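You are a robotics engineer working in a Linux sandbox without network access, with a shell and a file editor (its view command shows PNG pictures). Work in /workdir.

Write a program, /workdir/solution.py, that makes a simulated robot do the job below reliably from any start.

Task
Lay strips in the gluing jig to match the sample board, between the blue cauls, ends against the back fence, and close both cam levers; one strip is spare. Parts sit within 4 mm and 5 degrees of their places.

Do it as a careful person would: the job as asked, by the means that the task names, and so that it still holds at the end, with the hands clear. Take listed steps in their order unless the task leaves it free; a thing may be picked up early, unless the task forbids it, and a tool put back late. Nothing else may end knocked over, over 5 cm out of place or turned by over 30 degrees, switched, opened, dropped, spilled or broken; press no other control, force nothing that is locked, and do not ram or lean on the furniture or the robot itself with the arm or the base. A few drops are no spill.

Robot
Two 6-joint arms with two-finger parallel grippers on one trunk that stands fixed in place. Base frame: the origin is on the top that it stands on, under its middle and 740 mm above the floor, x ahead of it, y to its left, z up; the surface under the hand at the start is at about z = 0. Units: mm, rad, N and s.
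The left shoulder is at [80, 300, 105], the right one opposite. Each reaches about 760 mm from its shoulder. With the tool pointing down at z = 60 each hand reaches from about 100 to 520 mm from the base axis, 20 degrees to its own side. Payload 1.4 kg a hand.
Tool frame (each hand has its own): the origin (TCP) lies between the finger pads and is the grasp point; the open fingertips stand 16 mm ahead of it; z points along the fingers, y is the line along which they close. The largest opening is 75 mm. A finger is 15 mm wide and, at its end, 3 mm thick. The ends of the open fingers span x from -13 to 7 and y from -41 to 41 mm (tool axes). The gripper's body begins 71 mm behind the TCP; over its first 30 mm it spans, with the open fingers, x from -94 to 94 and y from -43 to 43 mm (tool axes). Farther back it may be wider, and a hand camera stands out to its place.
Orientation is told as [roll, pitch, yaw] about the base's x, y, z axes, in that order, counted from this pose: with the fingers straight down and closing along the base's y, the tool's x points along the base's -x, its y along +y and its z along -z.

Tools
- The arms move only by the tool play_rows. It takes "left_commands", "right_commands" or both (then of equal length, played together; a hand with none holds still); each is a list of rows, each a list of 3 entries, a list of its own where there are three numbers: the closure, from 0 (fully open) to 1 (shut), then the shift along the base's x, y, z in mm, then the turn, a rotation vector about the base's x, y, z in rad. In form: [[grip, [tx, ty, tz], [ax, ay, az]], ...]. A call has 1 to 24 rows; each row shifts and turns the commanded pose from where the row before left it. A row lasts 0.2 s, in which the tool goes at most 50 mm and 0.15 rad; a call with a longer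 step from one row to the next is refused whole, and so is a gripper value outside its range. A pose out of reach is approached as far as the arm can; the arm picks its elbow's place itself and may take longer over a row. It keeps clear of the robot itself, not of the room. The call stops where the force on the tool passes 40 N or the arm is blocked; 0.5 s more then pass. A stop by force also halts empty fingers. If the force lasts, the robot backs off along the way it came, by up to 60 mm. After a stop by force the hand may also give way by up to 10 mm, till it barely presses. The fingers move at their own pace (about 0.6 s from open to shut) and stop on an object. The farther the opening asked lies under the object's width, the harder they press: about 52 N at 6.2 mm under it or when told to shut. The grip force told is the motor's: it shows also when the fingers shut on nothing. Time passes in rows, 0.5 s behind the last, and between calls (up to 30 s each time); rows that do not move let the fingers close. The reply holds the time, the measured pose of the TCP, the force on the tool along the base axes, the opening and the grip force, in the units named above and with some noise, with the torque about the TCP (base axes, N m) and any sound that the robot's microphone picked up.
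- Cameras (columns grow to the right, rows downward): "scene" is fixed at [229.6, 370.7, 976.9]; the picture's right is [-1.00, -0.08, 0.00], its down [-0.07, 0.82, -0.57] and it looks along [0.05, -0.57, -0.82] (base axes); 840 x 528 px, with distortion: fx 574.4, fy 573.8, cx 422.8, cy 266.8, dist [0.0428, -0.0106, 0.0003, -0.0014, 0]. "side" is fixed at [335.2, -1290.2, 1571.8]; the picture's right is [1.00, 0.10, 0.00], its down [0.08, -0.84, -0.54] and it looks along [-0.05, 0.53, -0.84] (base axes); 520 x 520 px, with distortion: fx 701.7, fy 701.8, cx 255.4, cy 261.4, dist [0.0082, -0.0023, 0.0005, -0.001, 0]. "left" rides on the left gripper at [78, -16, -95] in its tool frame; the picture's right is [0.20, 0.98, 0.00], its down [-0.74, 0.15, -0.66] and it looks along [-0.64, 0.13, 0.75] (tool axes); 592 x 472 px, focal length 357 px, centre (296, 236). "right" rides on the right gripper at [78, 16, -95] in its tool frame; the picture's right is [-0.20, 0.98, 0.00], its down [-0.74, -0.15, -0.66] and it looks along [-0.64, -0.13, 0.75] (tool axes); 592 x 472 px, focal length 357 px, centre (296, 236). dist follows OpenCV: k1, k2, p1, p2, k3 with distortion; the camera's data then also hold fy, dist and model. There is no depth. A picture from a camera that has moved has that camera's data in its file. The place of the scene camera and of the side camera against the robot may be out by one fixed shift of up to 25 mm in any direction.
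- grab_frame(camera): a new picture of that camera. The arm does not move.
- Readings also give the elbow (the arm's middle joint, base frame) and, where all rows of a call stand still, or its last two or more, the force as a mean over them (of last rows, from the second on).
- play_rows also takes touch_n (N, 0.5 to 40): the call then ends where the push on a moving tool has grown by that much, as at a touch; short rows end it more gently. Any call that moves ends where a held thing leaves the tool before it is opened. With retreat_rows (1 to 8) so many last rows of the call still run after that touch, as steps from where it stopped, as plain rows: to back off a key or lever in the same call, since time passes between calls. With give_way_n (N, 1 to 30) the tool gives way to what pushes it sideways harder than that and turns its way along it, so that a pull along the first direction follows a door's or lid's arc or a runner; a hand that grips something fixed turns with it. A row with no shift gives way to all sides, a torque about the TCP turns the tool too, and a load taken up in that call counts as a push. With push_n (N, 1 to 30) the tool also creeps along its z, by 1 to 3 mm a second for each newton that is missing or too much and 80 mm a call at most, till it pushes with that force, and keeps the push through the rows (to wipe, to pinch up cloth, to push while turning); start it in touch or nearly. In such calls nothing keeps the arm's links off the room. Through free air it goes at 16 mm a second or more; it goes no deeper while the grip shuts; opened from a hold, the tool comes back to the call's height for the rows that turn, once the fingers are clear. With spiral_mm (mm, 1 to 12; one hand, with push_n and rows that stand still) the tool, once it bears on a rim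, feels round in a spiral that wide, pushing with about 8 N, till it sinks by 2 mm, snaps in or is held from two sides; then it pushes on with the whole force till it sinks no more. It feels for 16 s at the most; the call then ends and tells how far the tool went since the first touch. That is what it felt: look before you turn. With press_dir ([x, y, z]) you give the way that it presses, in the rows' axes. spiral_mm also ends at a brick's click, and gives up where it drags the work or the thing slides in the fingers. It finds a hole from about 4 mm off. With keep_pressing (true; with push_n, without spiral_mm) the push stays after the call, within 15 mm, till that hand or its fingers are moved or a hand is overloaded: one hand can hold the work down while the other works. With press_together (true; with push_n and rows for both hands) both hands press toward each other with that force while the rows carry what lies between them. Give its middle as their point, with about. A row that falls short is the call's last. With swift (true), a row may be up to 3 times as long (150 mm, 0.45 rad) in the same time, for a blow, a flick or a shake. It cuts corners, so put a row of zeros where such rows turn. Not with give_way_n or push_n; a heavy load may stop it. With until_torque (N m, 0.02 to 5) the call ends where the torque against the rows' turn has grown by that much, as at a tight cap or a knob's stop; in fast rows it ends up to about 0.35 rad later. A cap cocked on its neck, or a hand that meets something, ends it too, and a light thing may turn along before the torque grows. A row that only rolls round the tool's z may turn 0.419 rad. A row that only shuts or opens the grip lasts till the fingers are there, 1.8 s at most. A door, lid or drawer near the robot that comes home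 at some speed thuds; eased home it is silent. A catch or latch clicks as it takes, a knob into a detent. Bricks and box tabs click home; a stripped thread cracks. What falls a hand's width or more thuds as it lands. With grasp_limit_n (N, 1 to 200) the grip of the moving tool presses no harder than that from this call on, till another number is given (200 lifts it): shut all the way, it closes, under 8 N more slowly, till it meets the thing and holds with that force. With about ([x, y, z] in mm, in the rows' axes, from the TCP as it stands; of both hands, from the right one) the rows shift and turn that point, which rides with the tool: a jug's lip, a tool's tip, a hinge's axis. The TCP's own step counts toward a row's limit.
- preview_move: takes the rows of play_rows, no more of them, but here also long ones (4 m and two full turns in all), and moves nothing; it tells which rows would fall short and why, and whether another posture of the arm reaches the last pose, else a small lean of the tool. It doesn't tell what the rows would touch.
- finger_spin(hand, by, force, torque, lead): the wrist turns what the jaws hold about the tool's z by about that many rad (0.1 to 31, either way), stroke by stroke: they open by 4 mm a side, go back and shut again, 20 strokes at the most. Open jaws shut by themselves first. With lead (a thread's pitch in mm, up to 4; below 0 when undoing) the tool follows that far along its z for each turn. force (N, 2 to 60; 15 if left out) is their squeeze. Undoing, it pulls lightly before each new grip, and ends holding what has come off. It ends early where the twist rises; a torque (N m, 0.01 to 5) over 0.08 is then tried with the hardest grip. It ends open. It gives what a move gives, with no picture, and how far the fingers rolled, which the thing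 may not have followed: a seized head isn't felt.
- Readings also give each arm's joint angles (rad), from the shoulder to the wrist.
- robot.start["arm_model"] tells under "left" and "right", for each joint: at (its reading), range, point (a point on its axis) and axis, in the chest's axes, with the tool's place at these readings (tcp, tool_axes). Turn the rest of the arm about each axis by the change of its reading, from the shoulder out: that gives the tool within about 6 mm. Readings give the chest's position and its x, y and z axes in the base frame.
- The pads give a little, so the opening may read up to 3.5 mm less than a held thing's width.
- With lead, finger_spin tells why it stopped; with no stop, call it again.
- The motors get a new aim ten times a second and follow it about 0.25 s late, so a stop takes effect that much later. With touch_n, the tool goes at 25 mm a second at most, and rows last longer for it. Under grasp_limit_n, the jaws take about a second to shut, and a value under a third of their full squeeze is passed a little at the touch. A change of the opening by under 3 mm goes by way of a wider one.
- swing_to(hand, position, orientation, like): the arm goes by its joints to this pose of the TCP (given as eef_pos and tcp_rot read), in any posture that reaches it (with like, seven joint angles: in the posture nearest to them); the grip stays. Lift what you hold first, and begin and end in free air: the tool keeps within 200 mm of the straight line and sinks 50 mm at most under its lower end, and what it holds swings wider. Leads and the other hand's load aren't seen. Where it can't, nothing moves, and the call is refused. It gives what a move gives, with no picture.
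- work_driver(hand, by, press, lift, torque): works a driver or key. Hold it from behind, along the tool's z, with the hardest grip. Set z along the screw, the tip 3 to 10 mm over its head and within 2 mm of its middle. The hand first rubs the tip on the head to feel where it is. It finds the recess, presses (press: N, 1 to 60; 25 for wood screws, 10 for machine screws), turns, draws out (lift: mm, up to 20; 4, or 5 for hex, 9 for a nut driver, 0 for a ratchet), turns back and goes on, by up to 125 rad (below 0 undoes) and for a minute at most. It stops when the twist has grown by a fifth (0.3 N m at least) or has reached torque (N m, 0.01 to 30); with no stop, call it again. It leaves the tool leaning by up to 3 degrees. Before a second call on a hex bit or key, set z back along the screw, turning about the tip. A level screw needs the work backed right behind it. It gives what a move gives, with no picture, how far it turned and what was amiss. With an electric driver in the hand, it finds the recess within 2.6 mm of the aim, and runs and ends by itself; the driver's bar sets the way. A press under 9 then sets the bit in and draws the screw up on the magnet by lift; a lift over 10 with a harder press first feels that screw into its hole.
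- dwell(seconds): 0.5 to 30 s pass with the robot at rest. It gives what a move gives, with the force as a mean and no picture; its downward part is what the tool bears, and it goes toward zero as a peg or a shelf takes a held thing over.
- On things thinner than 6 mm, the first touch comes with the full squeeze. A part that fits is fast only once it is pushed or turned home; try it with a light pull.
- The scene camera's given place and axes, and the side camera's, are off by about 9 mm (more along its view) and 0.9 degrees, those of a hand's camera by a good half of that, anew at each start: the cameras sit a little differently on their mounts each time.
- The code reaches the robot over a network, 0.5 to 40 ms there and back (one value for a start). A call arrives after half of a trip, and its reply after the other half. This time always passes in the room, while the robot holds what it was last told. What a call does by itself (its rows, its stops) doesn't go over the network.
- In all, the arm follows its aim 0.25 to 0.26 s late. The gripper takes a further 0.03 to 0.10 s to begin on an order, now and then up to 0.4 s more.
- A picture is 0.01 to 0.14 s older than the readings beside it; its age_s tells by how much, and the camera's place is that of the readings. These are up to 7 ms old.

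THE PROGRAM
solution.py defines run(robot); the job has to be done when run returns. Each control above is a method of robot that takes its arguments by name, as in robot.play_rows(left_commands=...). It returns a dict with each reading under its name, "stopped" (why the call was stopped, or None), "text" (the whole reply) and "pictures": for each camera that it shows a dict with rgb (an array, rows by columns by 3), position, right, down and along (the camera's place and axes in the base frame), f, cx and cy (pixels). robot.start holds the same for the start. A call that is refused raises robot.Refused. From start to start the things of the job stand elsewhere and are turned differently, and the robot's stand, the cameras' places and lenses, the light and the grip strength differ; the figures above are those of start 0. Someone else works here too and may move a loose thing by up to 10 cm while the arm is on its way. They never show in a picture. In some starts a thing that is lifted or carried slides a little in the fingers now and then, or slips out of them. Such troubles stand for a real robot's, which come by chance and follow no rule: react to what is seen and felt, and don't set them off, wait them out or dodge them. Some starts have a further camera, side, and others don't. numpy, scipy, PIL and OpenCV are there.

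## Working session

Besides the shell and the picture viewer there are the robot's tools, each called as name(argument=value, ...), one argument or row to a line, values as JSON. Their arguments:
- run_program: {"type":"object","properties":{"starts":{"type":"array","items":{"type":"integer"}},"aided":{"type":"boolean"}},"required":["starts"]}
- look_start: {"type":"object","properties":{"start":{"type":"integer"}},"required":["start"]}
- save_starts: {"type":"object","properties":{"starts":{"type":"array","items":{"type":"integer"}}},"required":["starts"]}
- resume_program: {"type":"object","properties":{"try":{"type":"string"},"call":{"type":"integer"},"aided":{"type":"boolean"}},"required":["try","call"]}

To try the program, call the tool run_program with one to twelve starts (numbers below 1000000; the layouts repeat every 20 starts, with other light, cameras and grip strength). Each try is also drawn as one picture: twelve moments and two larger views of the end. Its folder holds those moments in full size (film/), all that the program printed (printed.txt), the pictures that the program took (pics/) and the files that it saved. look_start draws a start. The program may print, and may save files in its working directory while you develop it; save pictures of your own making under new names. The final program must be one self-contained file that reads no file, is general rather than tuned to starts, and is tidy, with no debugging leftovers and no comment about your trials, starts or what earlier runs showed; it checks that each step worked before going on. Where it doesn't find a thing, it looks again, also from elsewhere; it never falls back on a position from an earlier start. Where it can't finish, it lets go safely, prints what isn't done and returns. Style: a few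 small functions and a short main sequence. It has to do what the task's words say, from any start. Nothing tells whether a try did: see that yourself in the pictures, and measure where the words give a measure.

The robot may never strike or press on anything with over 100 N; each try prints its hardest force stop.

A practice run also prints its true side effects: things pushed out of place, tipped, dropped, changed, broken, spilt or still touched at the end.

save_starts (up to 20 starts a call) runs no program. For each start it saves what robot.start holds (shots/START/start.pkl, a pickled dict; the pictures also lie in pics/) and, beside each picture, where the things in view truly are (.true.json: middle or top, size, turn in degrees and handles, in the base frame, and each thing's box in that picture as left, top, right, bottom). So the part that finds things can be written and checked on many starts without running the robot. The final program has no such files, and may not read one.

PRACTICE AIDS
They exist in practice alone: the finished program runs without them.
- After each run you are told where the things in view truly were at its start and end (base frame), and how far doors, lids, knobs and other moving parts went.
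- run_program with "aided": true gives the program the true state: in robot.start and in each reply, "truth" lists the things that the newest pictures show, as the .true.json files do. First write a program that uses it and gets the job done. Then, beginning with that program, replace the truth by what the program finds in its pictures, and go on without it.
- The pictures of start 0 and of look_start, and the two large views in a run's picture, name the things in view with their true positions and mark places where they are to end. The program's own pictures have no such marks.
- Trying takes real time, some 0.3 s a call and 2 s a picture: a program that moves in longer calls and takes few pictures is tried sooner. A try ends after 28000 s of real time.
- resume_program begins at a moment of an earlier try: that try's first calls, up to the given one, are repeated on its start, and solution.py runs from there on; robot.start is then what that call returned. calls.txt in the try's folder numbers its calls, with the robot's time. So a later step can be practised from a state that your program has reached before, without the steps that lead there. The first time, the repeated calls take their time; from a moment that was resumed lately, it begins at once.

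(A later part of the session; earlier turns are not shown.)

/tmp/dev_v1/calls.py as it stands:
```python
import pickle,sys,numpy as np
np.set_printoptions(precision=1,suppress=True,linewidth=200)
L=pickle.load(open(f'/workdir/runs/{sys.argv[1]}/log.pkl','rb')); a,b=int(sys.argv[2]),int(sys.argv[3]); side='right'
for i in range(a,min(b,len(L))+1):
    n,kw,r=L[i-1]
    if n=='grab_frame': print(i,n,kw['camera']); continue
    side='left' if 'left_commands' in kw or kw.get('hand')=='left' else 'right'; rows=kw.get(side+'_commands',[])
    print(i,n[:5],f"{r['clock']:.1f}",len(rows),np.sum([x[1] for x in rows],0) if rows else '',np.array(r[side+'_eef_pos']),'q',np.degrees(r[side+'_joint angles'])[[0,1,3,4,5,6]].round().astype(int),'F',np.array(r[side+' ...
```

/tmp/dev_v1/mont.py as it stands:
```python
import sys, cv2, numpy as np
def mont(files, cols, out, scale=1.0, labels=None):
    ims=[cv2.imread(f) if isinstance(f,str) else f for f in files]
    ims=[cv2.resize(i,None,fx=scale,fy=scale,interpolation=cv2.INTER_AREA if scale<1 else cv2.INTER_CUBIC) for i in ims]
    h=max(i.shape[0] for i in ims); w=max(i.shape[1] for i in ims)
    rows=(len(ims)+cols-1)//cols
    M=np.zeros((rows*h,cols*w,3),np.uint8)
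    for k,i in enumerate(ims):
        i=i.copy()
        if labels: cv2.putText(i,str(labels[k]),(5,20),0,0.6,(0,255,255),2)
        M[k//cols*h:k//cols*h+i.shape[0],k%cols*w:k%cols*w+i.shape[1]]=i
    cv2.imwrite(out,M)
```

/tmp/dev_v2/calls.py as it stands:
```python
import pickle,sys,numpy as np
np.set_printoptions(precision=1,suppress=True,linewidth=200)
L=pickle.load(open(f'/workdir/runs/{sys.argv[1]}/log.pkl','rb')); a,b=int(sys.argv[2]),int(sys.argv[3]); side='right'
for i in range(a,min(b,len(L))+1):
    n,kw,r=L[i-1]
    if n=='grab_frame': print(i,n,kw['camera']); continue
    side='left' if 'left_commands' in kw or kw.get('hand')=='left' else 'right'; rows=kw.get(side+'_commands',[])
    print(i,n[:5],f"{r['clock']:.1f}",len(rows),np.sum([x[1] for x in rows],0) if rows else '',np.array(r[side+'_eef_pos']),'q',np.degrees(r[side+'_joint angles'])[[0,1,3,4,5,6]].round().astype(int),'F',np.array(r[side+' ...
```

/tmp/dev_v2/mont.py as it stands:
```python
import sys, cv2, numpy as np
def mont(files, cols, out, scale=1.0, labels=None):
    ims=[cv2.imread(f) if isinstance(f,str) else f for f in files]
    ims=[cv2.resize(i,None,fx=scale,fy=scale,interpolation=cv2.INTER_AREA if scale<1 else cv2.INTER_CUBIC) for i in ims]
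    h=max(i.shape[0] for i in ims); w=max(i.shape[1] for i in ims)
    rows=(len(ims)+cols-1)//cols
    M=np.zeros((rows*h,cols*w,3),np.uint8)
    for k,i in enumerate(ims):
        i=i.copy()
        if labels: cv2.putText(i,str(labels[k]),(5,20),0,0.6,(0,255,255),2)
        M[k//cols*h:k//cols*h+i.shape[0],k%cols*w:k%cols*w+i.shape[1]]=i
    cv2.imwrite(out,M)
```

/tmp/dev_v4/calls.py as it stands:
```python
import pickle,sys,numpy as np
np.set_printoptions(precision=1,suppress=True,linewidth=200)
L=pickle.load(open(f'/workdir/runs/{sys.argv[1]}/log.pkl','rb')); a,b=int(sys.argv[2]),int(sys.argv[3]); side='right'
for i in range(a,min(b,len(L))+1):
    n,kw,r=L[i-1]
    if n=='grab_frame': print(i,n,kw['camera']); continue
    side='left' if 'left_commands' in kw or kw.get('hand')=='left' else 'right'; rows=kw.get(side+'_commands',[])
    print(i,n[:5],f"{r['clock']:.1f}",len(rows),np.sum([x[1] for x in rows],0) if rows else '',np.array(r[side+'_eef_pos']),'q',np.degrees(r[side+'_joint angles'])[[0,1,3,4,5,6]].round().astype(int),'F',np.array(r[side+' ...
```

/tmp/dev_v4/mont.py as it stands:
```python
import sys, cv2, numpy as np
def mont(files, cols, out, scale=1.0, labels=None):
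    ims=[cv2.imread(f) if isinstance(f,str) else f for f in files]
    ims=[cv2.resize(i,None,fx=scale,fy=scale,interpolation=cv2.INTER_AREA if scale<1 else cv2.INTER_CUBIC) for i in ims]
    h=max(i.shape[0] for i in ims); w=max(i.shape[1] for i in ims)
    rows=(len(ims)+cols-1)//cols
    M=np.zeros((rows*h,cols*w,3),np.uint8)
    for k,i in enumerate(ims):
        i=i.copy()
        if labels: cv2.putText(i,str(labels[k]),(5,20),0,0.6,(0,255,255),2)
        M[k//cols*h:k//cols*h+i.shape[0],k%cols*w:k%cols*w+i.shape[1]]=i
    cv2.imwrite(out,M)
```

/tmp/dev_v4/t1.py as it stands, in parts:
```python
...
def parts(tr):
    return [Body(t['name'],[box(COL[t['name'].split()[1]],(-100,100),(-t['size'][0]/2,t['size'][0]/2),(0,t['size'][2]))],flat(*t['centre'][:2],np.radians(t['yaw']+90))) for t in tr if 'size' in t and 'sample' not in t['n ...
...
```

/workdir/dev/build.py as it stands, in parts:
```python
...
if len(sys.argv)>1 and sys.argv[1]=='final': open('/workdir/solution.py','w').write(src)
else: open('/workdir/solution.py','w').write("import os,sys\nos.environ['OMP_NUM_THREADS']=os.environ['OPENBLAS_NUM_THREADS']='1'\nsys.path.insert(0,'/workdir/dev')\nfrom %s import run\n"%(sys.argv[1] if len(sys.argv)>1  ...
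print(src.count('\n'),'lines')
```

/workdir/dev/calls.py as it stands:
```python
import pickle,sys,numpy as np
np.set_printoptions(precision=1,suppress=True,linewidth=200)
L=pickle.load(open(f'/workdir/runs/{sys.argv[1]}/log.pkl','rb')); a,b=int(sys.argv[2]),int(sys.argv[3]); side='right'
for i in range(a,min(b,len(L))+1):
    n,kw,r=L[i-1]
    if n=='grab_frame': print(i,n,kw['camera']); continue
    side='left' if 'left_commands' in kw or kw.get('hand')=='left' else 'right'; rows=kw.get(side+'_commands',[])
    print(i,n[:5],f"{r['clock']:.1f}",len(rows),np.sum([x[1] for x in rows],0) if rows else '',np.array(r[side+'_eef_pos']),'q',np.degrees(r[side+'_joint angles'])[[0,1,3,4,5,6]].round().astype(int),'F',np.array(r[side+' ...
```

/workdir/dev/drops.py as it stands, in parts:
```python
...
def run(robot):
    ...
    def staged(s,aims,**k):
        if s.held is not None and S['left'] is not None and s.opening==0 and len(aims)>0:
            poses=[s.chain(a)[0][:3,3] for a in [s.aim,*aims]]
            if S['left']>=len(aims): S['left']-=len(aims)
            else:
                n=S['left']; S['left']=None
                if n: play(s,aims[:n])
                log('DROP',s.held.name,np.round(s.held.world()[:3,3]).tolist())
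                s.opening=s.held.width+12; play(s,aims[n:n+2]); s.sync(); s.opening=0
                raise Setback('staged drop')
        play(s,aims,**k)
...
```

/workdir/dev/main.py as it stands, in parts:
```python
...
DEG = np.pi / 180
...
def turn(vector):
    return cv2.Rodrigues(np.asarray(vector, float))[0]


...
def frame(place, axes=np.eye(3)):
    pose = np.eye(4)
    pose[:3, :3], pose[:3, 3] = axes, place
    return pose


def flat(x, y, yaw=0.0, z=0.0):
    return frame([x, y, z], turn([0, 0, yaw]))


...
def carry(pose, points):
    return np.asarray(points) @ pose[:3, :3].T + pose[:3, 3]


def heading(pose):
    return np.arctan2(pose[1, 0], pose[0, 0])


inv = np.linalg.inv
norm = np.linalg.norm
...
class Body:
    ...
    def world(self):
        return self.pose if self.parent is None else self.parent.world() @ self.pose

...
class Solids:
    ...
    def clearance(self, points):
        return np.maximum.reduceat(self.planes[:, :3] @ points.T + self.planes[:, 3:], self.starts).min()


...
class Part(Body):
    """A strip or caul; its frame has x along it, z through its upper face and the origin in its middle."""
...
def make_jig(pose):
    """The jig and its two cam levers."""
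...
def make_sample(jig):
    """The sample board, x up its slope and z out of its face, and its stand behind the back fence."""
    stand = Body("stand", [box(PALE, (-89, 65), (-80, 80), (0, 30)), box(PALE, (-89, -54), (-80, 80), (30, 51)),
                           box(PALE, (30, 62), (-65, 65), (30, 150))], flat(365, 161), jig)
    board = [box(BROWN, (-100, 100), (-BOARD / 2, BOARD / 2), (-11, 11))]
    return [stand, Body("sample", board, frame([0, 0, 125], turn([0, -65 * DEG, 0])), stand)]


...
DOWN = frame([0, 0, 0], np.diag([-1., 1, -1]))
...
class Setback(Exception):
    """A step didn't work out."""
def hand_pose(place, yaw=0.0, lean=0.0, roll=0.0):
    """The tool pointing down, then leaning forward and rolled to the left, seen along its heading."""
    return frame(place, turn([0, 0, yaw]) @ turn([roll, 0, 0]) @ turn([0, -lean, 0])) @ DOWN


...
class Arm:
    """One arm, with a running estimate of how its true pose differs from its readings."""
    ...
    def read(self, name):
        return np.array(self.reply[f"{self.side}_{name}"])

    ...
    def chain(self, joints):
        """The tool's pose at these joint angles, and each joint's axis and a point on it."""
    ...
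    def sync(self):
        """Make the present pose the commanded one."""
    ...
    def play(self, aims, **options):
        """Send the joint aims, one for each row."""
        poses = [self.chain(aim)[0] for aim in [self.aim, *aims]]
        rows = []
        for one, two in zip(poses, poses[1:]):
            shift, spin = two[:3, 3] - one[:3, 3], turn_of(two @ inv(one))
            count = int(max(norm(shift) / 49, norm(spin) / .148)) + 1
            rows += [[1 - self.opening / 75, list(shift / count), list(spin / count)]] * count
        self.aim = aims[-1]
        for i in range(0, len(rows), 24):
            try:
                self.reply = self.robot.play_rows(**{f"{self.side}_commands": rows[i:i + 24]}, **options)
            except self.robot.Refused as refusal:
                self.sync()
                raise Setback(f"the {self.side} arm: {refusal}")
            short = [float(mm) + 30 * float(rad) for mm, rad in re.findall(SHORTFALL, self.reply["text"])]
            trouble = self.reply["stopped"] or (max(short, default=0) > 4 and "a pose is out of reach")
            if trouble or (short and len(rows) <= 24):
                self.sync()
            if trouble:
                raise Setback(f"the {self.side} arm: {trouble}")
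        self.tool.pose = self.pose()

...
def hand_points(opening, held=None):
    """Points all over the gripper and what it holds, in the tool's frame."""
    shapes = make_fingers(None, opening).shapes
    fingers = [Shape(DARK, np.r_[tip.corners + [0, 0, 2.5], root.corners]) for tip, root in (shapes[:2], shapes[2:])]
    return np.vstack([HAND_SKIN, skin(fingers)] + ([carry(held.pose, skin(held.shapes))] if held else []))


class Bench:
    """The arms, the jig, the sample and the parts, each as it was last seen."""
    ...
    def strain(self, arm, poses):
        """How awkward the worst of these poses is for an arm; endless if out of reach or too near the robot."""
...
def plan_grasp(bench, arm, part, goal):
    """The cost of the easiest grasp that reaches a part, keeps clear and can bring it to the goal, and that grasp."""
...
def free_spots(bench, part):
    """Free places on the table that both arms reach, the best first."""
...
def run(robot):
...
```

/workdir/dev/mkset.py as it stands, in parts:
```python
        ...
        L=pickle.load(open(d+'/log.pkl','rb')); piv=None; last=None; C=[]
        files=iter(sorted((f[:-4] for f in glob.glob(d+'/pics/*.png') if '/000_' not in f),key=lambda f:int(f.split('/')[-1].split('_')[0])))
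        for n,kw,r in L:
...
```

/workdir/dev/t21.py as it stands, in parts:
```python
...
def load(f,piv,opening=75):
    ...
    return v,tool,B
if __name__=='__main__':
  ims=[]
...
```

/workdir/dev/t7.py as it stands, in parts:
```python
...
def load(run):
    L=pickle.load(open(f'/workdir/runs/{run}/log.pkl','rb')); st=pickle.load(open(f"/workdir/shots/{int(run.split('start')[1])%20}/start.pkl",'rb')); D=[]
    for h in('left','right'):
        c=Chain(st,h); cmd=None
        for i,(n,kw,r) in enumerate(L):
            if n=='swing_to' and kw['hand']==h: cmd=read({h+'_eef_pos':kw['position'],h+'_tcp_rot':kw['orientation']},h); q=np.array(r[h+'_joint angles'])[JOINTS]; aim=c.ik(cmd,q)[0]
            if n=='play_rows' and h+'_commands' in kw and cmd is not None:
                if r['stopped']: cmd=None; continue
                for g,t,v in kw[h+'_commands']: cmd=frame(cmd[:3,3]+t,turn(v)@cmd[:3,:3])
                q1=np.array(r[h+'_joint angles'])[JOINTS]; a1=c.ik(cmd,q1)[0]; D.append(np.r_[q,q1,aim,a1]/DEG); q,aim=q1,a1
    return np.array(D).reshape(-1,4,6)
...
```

View /workdir/runs/027_start244/film.png

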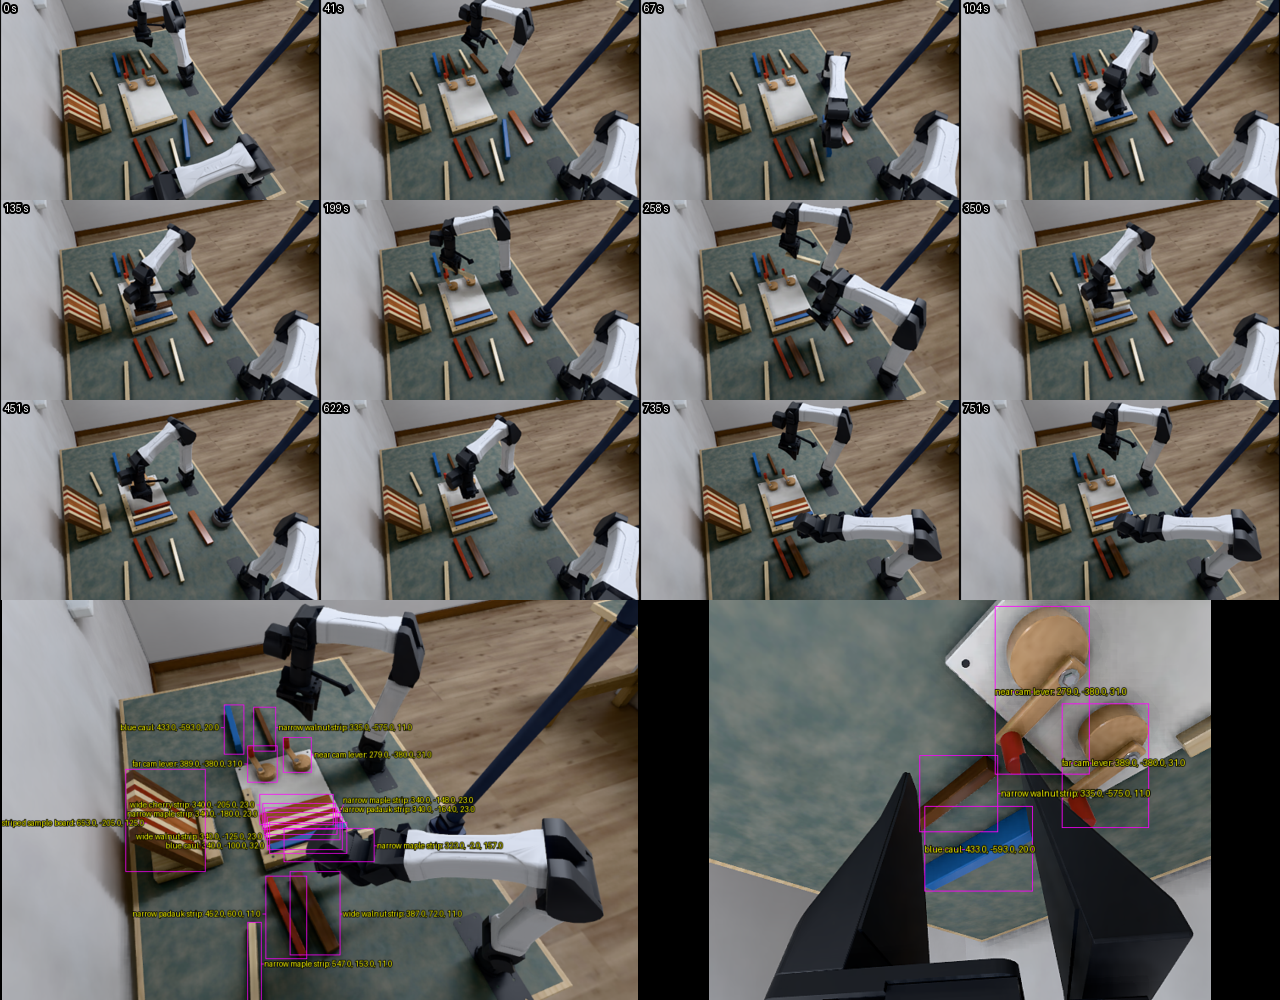

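```bash
cd /workdir/dev; python3 -c "
from mont import mont
mont(['/workdir/runs/027_start244/o0%d.jpg'%k for k in (74,75,76,78)],2,'/workdir/view/a.png',1.0)"; python3 calls.py 027_start244 334 344 | cut -c1-260
```

```text
334 grab_frame left
335 play_ 720.1 4 [ 37.5 -30.6 -37.6] [286.2  37.4 194.7] q [ 27   1 103  51  47  38] F [1 1 1] 43.8 
336 grab_frame left
337 play_ 722.7 6 [ -3.6 -11.2  -4.5] [285.6  23.1 180.1] q [ 30   0 107  44  50  42] F [5 0 1] 43.8 
338 play_ 724.3 5 [  4.2 -19.6 -29.8] [288.7   4.3 160.8] q [ 32   3 109  38  52  45] F [1 1 3] 43.8 
339 play_ 726.0 4 [0. 0. 0.] [289.3   2.9 161.1] q [ 32   3 109  37  52  46] F [1 1 4] 15.1 
340 play_ 727.6 4 [0. 0. 0.] [334.1  -8.6 168.9] q [30 10 94 47 57 37] F [ 2 -2 -3] 46.6 
341 play_ 729.4 6 [ -4.7 -52.1  36.6] [329.3 -50.3 211.5] q [25  7 88 60 54 31] F [ 0  1 -1] 47.0 
342 play_ 733.4 16 [-119.1 -361.4  -47.7] [ 215.5 -413.8  178.6] q [-35 -13 103  82  91  -3] F [ 2 -1  1] 47.0 
343 grab_frame left
344 grab_frame scene
```

View /workdir/view/a.png

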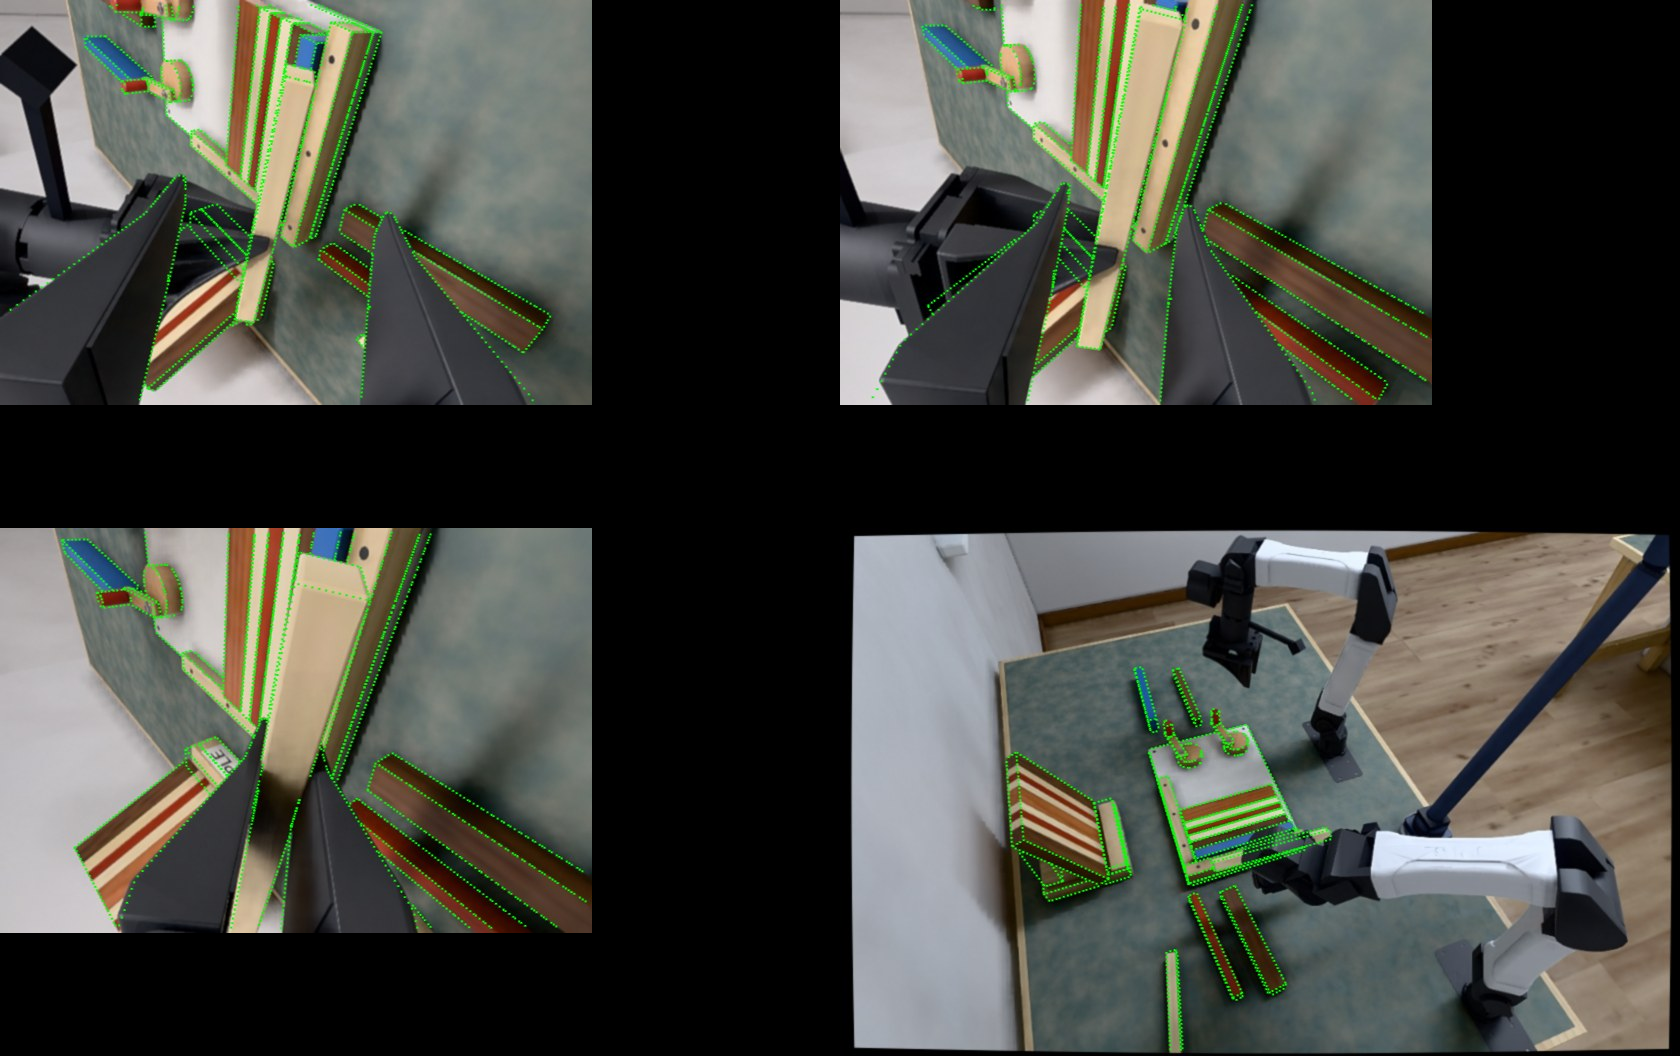

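```bash
cd /workdir/dev; cat > t25.py <<'E'
import pickle,time
from main import *
np.set_printoptions(precision=1,suppress=True,linewidth=170)
class R: pass
r=R(); r.start=pickle.load(open('/workdir/shots/4/start.pkl','rb'))
b=Bench(r); b.jig,*b.levers=make_jig(flat(288,-366)); b.sample=make_sample(b.jig); b.arms.reverse()
main,arm=b.arms; b.working=arm
b.parts=[Part('padauk',flat(452,61,96*DEG,11)),Part('wide walnut',flat(387,72,97*DEG,11)),Part('maple',flat(546,154,79*DEG,11))]
tool=frame([289,3,161],turn([-45*DEG,0,0]))@DOWN
print(tool)
arm.tool.pose=tool
for dz in (0,4):
  part=Part('maple',inv(hand_pose([-40,0,8.5-dz]))); part.parent=arm.tool; b.parts=b.parts[:3]+[part]; arm.held=part
  print(part.world()[:3,3])
  obstacles, points = b.obstacles(arm, part, -9), hand_points(part.width + 7)
  S=free_spots(b,part); print(len(S))
  for spot in S[:25]:
    pose = spot @ inv(part.pose)
    print(spot[:2,3],round(heading(spot)/DEG),'%.1f %.1f %.1f'%(obstacles.clearance(carry(pose, points)), b.strain(arm, [pose]), plan_grasp(b, main, Part(part.name, spot), None)[0]))
E
python3 t25.py
```

```text
[[ -1.    0.    0.  289. ]
 [  0.    0.7  -0.7   3. ]
 [  0.   -0.7  -0.7 161. ]
 [  0.    0.    0.    1. ]]
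[329.  -3. 155.]
1056
[200. -20.] 0 2.2 inf 0.4
[200. -20.] 180 15.0 1.5 1.4
[200.   0.] 15 -3.6 inf 0.4
[200.   0.] 30 7.9 inf 2.0
[200.   0.] 45 15.0 1.3 0.4
[200.   0.] -165 15.0 0.6 1.4
[200.   0.] -150 15.0 0.0 3.0
[200.   0.] -135 15.0 0.0 1.4
[200.  20.] 0 2.4 inf 0.4
[200.  20.] 15 0.6 inf 3.7
[200.  20.] 30 0.9 inf 0.4
[200.  20.] 45 15.0 1.2 0.4
[200.  20.] 60 15.0 inf 0.4
[200.  20.] 165 15.0 inf 0.5
[200.  20.] 180 15.0 1.7 1.4
[200.  20.] -165 15.0 0.7 4.8
[200.  20.] -150 15.0 0.0 1.4
[200.  20.] -135 15.0 0.0 1.4
[200.  20.] -120 15.0 0.0 1.4
[200.  20.] -15 -2.3 inf 0.4
[200.  40.] 0 2.1 inf 3.1
[200.  40.] 15 5.6 inf 0.6
[200.  40.] 30 0.2 inf 0.4
[200.  40.] 45 15.0 8.0 0.4
[200.  40.] 60 15.0 inf 0.9
[329.   -0.2 157.8]
1056
[200. -20.] 0 2.2 inf 0.4
[200. -20.] 180 11.0 1.5 1.4
[200.   0.] 15 -3.6 inf 0.4
[200.   0.] 30 7.9 inf 2.4
[200.   0.] 45 11.0 1.3 0.5
[200.   0.] -165 11.0 0.6 1.4
[200.   0.] -150 11.0 0.0 3.5
[200.   0.] -135 11.0 0.0 1.6
[200.  20.] 0 2.4 inf 0.4
[200.  20.] 15 0.6 inf 3.7
[200.  20.] 30 0.9 inf 1.2
[200.  20.] 45 11.0 1.2 0.4
[200.  20.] 60 11.0 inf 0.4
[200.  20.] 165 11.0 inf 0.5
[200.  20.] 180 11.0 1.7 1.4
[200.  20.] -165 11.0 0.7 4.8
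[200.  20.] -150 11.0 0.0 2.2
[200.  20.] -135 11.0 0.0 1.4
[200.  20.] -120 11.0 0.0 1.4
[200.  20.] -15 -2.3 inf 0.4
[200.  40.] 0 2.1 inf 3.1
[200.  40.] 15 5.6 inf 1.4
[200.  40.] 30 0.2 inf 0.4
[200.  40.] 45 11.0 8.0 0.4
[200.  40.] 60 11.0 inf 0.9
```

```bash
cd /workdir/dev; cat rec.py; tail -12 /workdir/runs/027_start244/log.txt | cut -c1-250; ls /workdir/runs/027_start244/pics | wc -l; ls /workdir/runs/027_start244/pics | tail -8; ls -la /workdir/runs/027_start244/log.pkl; grep -n "DROP" /workdir/runs/027_start244/log.txt; du -sh /workdir/runs; df -h /workdir | tail -1
```

```text
"""dev helpers: logging robot, overlays"""
import os,pickle,time,numpy as np,cv2
cv2.setNumThreads(1)
import main as M
from main import *
np.set_printoptions(precision=1,suppress=True,linewidth=170)
class Rec:
    def __init__(s,robot):
        s.r=robot; s.start=robot.start; s.Refused=robot.Refused; s.log=[]; s.truth={t['name']+str(i):t for i,t in enumerate(robot.start.get('truth',[]))}; s.n=0; s.last=None
    def __getattr__(s,name):
        f=getattr(s.r,name)
        def g(**kw):
            r=f(**kw); s.n+=1
            if name=='grab_frame': s.last=r
            s.log.append((name,kw,{k:v for k,v in r.items() if k not in('pictures',)})); return r
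        return g
def draw(v,bodies,z=1):
    im=cv2.resize(v.rgb[...,::-1].astype(np.uint8),None,fx=z,fy=z,interpolation=cv2.INTER_CUBIC); o=Outline(v,bodies,4)
    for k in o.pixels: cv2.circle(im,tuple((((k+.5)*z-.5)*16).astype(int)),8,(0,255,0),-1,cv2.LINE_AA,4)
    return im
def truth_parts(tr,jig):
    piv=[t for t in tr if t['name']=='near cam lever'][0]['pivot']; X=jig.pose@inv(flat(*piv[:2])); out=[]
    for t in tr:
        if 'size' in t and 'sample' not in t['name']:
            n=[k for k in KINDS if k in t['name']][0]; out.append(Part(n,X@flat(*t['centre'][:2],(t['yaw']+90)*DEG,t['centre'][2])))
    return out
[330 706s] > hand_over 
[332 711s] look o073 1.5s [0.4, -1.2, -0.9, 0.6, 0.3, 0.4] [713.0, 0.84] | maple[-1.2,0.0,0.0,0.0] tilt180/0; *maple[1.0,-0.4,1.6,1.8] tilt46/47
[334 716s] look o074 1.9s [0.1, 0.8, -0.3, 0.1, -0.5, -0.0] [1265.0, 0.75] | maple[-1.2,0.0,0.0,0.0] tilt180/0; *maple[-0.2,-1.7,-2.1,2.1] tilt46/47
[336 720s] look o075 0.7s [0.2, -1.1, -0.2, 0.2, 0.3, -0.0] [1212.0, 0.77] | maple[-1.2,0.0,0.0,0.0] tilt180/0; *maple[-0.6,-2.8,-3.2,3.3] tilt46/47
[336 720s] GRASP back 40 lean 0 roll -0 open 28 j3 109 maple 0.65 fill 0.76
[343 733s] look o076 1.8s [0.5, 2.3, 0.8, -0.6, 0.1, -0.2] [1217.0, 0.78] | maple[-1.2,0.0,0.0,0.0] tilt180/0; *maple[-2.0,0.9,1.5,1.5] tilt46/46
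[343 733s] > set_aside 
[344 733s] survey o077 2.6s scene  | maple[-1.2,0.0,0.0,0.0] tilt180/0; *maple[-1.0,0.9,1.5,1.5] tilt46/46
[344 733s] PRINT not done: there is no free place for the maple
[345 743s] > set_aside 
[346 743s] survey o078 2.9s scene  | maple[-1.2,0.0,0.0,0.0] tilt180/0; *maple[-1.0,0.9,2.5,1.5] tilt46/46
[346 743s] PRINT not done: there is no free place for the maple
178
388_scene.json
388_scene.png
390_scene.json
390_scene.png
391_scene.json
391_scene.png
392_side.json
392_side.png
-rw-r--r-- 1 agent agent 1496950 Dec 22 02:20 /workdir/runs/027_start244/log.pkl
35:[92 199s] DROP maple [337.0, -386.0, 116.0]
76:[198 417s] DROP padauk [327.0, -180.0, 75.0]
118:[314 663s] DROP maple [346.0, -297.0, 148.0]
2.7G	/workdir/runs
/dev/vda        252G  4.6G   77G   6% /
```

```bash
cd /workdir/dev; ls /workdir/runs/027_start244/pics | head -16; cat /workdir/runs/027_start244/pics/388_scene.json | head -c 600; echo; ls /workdir/shots | tr '\n' ' '; head -20 /workdir/runs/027_start244/calls.txt | cut -c1-150; python3 - <<'E'
import pickle
L=pickle.load(open('/workdir/runs/027_start244/log.pkl','rb'))
print(len(L),[ (n,k.get('camera')) for n,k,r in L if n=='grab_frame'][:8], sum(n=='grab_frame' for n,k,r in L))
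print(L[0][2].keys())
E
```

```text
000_left.json
000_left.png
000_right.json
000_right.png
000_scene.json
000_scene.png
000_side.json
000_side.png
003_scene.json
003_scene.png
008_right.json
008_right.png
010_right.json
010_right.png
011_right.json
011_right.png
{"position": [499.2, 400.8, 896.3], "right": [-0.9361, 0.3516, 0.0], "down": [0.2798, 0.7448, -0.6058], "along": [-0.213, -0.5671, -0.7956], "f": 495.1, "cx": 422.8, "cy": 266.8, "fy": 494.5, "dist": [0.0428, -0.0106, 0.0003, -0.0014, 0], "model": "radial", "age_s": 0.095}
0 1 10 100 101 102 103 104 105 106 107 108 109 11 110 111 112 113 114 115 116 117 118 119 12 120 121 122 123 124 125 126 127 128 129 13 130 131 132 133 134 135 136 137 138 139 14 15 16 17 18 19 2 3 4 5 6 7 8 9 1 0.9 s swing_to
2 1.7 s swing_to
3 1.7 s grab_frame
4 6.2 s play_rows
5 10.7 s play_rows
6 12.2 s play_rows
7 12.2 s grab_frame
8 14.1 s play_rows
9 14.1 s grab_frame
10 14.3 s grab_frame
11 18.3 s play_rows
12 18.4 s grab_frame
13 29.4 s grab_frame
14 40.8 s play_rows
15 40.8 s grab_frame
16 43.8 s grab_frame
17 55.2 s play_rows
18 55.2 s grab_frame
19 59.4 s play_rows
20 59.4 s grab_frame
346 [('grab_frame', 'scene'), ('grab_frame', 'right'), ('grab_frame', 'right'), ('grab_frame', 'right'), ('grab_frame', 'scene'), ('grab_frame', 'side'), ('grab_frame', 'scene'), ('grab_frame', 'side')] 83
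dict_keys(['stopped', 'text', 'clock', 'left_eef_pos', 'left_tcp_rot', 'left_force', 'left_wrist_torque', 'left_width', 'left_finger_force', 'left_joint angles', 'left_elbow', 'right_eef_pos', 'right_tcp_rot', 'right_force', 'right_wrist_torque', 'right_width', 'right_finger_force', 'right_joint angles', 'right_elbow', 'chest position', 'chest axes', 'truth'])
```

```bash
cd /workdir/dev; cat > replay.py <<'E'
"""dev: feeds a try's recorded replies to the program as it was then (python3 replay.py RUN [main.py dir]); dumps the bench at the end"""
import sys,os,glob,json,pickle,re
os.environ['OMP_NUM_THREADS']=os.environ['OPENBLAS_NUM_THREADS']='1'
import numpy as np,cv2
import main as M
from main import *
np.set_printoptions(precision=1,suppress=True,linewidth=170)
def pic(f):
    d=json.load(open(f[:-3]+'json')); d['rgb']=cv2.imread(f)[...,::-1].copy(); return d
class End(Exception): pass
class Replay:
    class Refused(Exception): pass
    def __init__(s,run,last=10**9):
        s.D=f'/workdir/runs/{run}/'; s.L=pickle.load(open(s.D+'log.pkl','rb')); s.n=0; s.last=last
        F=sorted(glob.glob(s.D+'pics/*.png'),key=lambda f:int(os.path.basename(f).split('_')[0]))
        s.F=[f for f in F if not os.path.basename(f).startswith('000')]
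        k=int(run.split('start')[1]); s.start=pickle.load(open(f'/workdir/shots/{k%20}/start.pkl','rb'))
        own=f'/workdir/shots/{k}/start.pkl'
        if os.path.exists(own): s.start=pickle.load(open(own,'rb'))
        else: print('no own start')
        s.drops=[int(m[1]) for m in re.finditer(r'\[(\d+) \d+s\] DROP',open(s.D+'log.txt').read())]
    def __getattr__(s,name):
        def g(**kw):
            if s.n>=min(s.last,len(s.L)): raise End
            n,k,r=s.L[s.n]; s.n+=1; r=dict(r)
            assert n==name,(s.n,n,name)
            if n=='grab_frame':
                f=s.F.pop(0); assert kw['camera'] in f; r['pictures']={kw['camera']:pic(f)}
            return r
        return g
def replay(run,last=10**9):
    r=Replay(run,last); play=Arm.play; B=[]
    def staged(s,aims,**k):
        if s.held is not None and s.opening==0 and (r.n in r.drops or r.n+1 in r.drops):
            n=0
            if r.n+1 in r.drops:
                tot=np.sum([row[1] for row in r.L[r.n][1][s.side+'_commands']],0)
                e=[norm(s.chain(a)[0][:3,3]-s.chain(s.aim)[0][:3,3]-tot) for a in aims]; n=int(np.argmin(e))+1
                if len(r.L[r.n][1][s.side+'_commands'])>=len(aims): return play(s,aims,**k)
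                play(s,aims[:n])
            r.drops.remove(r.n)
            s.opening=s.held.width+12; play(s,aims[n:n+2]); s.sync(); s.opening=0
            raise Setback('staged drop')
        play(s,aims,**k)
    Arm.play=staged
    init=Bench.__init__
    def __init__(s,r): init(s,r); B.append(s)
    Bench.__init__=__init__
    try: M.run(r)
    except End: pass
    Arm.play=play
    b=B[0]; b.robot=None
    for a in b.arms: a.robot=None
    pickle.dump(b,open(f'/tmp/bench_{run}.pkl','wb')); print('at',r.n)
    return b
if __name__=='__main__': replay(sys.argv[1],*map(int,sys.argv[2:]))
E
python3 build.py drops; diff <(cat main.py) <(cat see.py models.py arm.py bench.py skills.py) && echo same
```

```text
1729 lines
same
```

save_starts(
  starts=[244],
)

```text
shots/244: start.pkl, pics/000_scene.true.json, pics/000_right.true.json, pics/000_left.true.json, pics/000_side.true.json
```

```bash
cd /workdir/dev; time python3 replay.py 027_start244 344 2>&1 | tail; cat > t26.py <<'E'
import pickle
from main import *
np.set_printoptions(precision=2,suppress=True,linewidth=170)
b=pickle.load(open('/tmp/bench_027_start244.pkl','rb')); main,arm=b.arms; part=arm.held
print(part.pose, part.on_side, [(p.name,p.world()[:3,3]) for p in b.parts])
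obstacles, points = b.obstacles(arm, part, -9), hand_points(part.width + 7)
S=free_spots(b,part); print(len(S))
for spot in S[:15]:
    pose = spot @ inv(part.pose)
    print(spot[:2,3],round(heading(spot)/DEG),'%.1f %.1f %.1f'%(obstacles.clearance(carry(pose, points)), b.strain(arm, [pose]), plan_grasp(b, main, Part(part.name, spot), None)[0]))
E
python3 t26.py
```

```text
    ~~~~~~~~~~^^^^^^^^^^^^^^^^^^^^^^^^^^^^^^^^^^^^^^^^^^^^^^^^^^^^
  File "/workdir/dev/main.py", line 1037, in look
    view = self.hand_view(arm)
  File "/workdir/dev/main.py", line 987, in hand_view
    picture = self.robot.grab_frame(camera=arm.side)["pictures"][arm.side]
              ~~~~~~~~~~~~~~~~~~~~~^^^^^^^^^^^^^^^^^
  File "/workdir/dev/replay.py", line 26, in g
    assert n==name,(s.n,n,name)
           ^^^^^^^
AssertionError: (199, 'play_rows', 'grab_frame')
real	1m53.891s
user	1m52.084s
sys	0m1.668s
Traceback (most recent call last):
  File "/workdir/dev/t26.py", line 4, in <module>
    b=pickle.load(open('/tmp/bench_027_start244.pkl','rb')); main,arm=b.arms; part=arm.held
                  ~~~~^^^^^^^^^^^^^^^^^^^^^^^^^^^^^^^^^^^^
FileNotFoundError: [Errno 2] No such file or directory: '/tmp/bench_027_start244.pkl'
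```

```bash
cd /workdir/dev; python3 calls.py 027_start244 194 201 | cut -c1-200; sed -i "s/if len(r.L\[r.n\]\[1\]\[s.side+'_commands'\])>=len(aims): return/if e[-1]<.01 and len(r.L[r.n][1][s.side+'_commands'])>=len(aims): return/" replay.py; sed -n 70,80p /workdir/runs/027_start244/log.txt | cut -c1-150
```

```text
194 play_ 405.9 2 [10.1  0.   4.8] [ 377.3 -573.8   14.5] q [-44  42  72  65  93  47] F [-6  4  2] 36.1 
195 play_ 407.4 4 [0. 0. 0.] [ 375.9 -573.2   14.4] q [-44  42  72  66  93  47] F [-4  3  1] 15.1 
196 play_ 409.0 5 [-4.9  4.7 75.5] [ 374.4 -570.7   62.2] q [-44  41  63  76  93  47] F [ 1 -2 -2] 15.1 
197 grab_frame right
198 play_ 417.3 22 [-48.1 392.7 -10.1] [ 327.5 -178.8   78.4] q [ 23  13 101  65  93  20] F [ 0 -1 -1] 15.0 
199 play_ 418.2 1 [0. 0. 0.] [ 329.6 -179.1   76.8] q [ 23  13 101  64  93  20] F [-1  0  1] 27.9 
200 swing 419.0 0  [ 329.5 -179.1   77. ] q [ 23  13 101  64  93  20] F [0 0 0] 27.9 
201 play_ 420.5 4 [0. 0. 0.] [ 329.6 -179.2   77. ] q [ 23  13 101  64  93  20] F [0 1 0] 0.1 
[183 383s] > pick right padauk [383, -572, 11] 86
[186 396s] look o043 1.1s [0.3, -0.1, -3.3, -1.0, 0.6, -0.5] [519.0, 0.82] | *padauk[-0.6,0.4,0.0,-0.3]; maple[-1.0,0.0,0.0,0.0] tilt180/0
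[188 398s] look o044 1.1s [0.9, -0.0, -0.7, -0.0, 0.2, 0.1] [532.0, 0.76] | *padauk[-2.2,0.5,0.0,-0.2]; maple[-1.0,0.0,0.0,0.0] tilt180/0
[188 398s] GRASP back -0 lean 0 roll 0 open 20 j3 72 padauk 0.66 fill 0.98
[197 409s] look o045 1.5s [-0.3, -0.3, 0.5, 0.0, -0.1, 0.1] [493.0, 0.83] | *padauk[-1.8,-1.4,2.0,0.4]; maple[-1.0,0.0,0.0,0.0] tilt180/0
[197 409s] > lay 
[198 417s] DROP padauk [327.0, -180.0, 75.0]
[200 419s] PRINT setback: staged drop
[200 419s] > recover 
[202 422s] > hunt 
[204 426s] look o046 0.6s [-0.9, -1.2, 3.9, 0.3, -0.9, 0.2] [784.0, 0.77] | padauk!=maple[-15.0,-32.0,0.0,0.0]; maple[-1.0,0.0,0.0,0.0] tilt180/0
```

```bash
cd /workdir/dev; sed -i "/if e\[-1\]<.01/d" replay.py; time python3 replay.py 027_start244 344 2>&1 | tail -5; python3 t26.py
```

```text
setback: staged drop
setback: staged drop
setback: staged drop
not done: there is no free place for the maple
at 344
[[ -1.     0.    -0.08 -38.2 ]
 [  0.     1.    -0.01  -0.02]
 [  0.08  -0.01  -1.     1.12]
 [  0.     0.     0.     1.  ]] False [('padauk', array([452.78,  61.52,  11.  ])), ('maple', array([ 339.37, -180.42,   23.  ])), ('wide walnut', array([387.85,  73.33,  11.  ])), ('wide walnut', array([ 339.11, -125.42,   23.  ])), ('narrow walnut', array([ 333.7 , -578.19,   11.  ])), ('caul', array([ 340.07, -100.42,   32.  ])), ('caul', array([ 432.51, -593.98,   20.  ])), ('cherry', array([ 339.13, -205.42,   23.  ])), ('maple', array([545.35, 150.54,  11.  ])), ('maple', array([ 339.37, -148.42,   23.  ])), ('padauk', array([ 339.69, -164.42,   23.  ])), ('maple', array([323.94,  -1.4 , 161.47]))]
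1058
[200. -20.] 0 -4.6 inf 0.4
[200. -20.] 180 4.0 1.7 1.4
[200.   0.] 15 -10.4 inf 0.4
[200.   0.] 30 4.0 inf 2.0
[200.   0.] 45 4.0 1.4 0.4
[200.   0.] -165 4.0 0.8 1.4
[200.   0.] -150 4.0 0.0 3.0
[200.   0.] -135 4.0 0.0 1.4
[200.  20.] 0 -4.2 inf 0.4
[200.  20.] 15 -5.6 inf 3.7
[200.  20.] 30 -4.8 inf 0.5
[200.  20.] 45 4.0 1.4 0.4
[200.  20.] 60 4.0 inf 0.4
[200.  20.] 165 4.0 inf 0.6
[200.  20.] 180 4.0 inf 1.4
real	3m52.807s
user	3m49.085s
sys	0m3.123s
```

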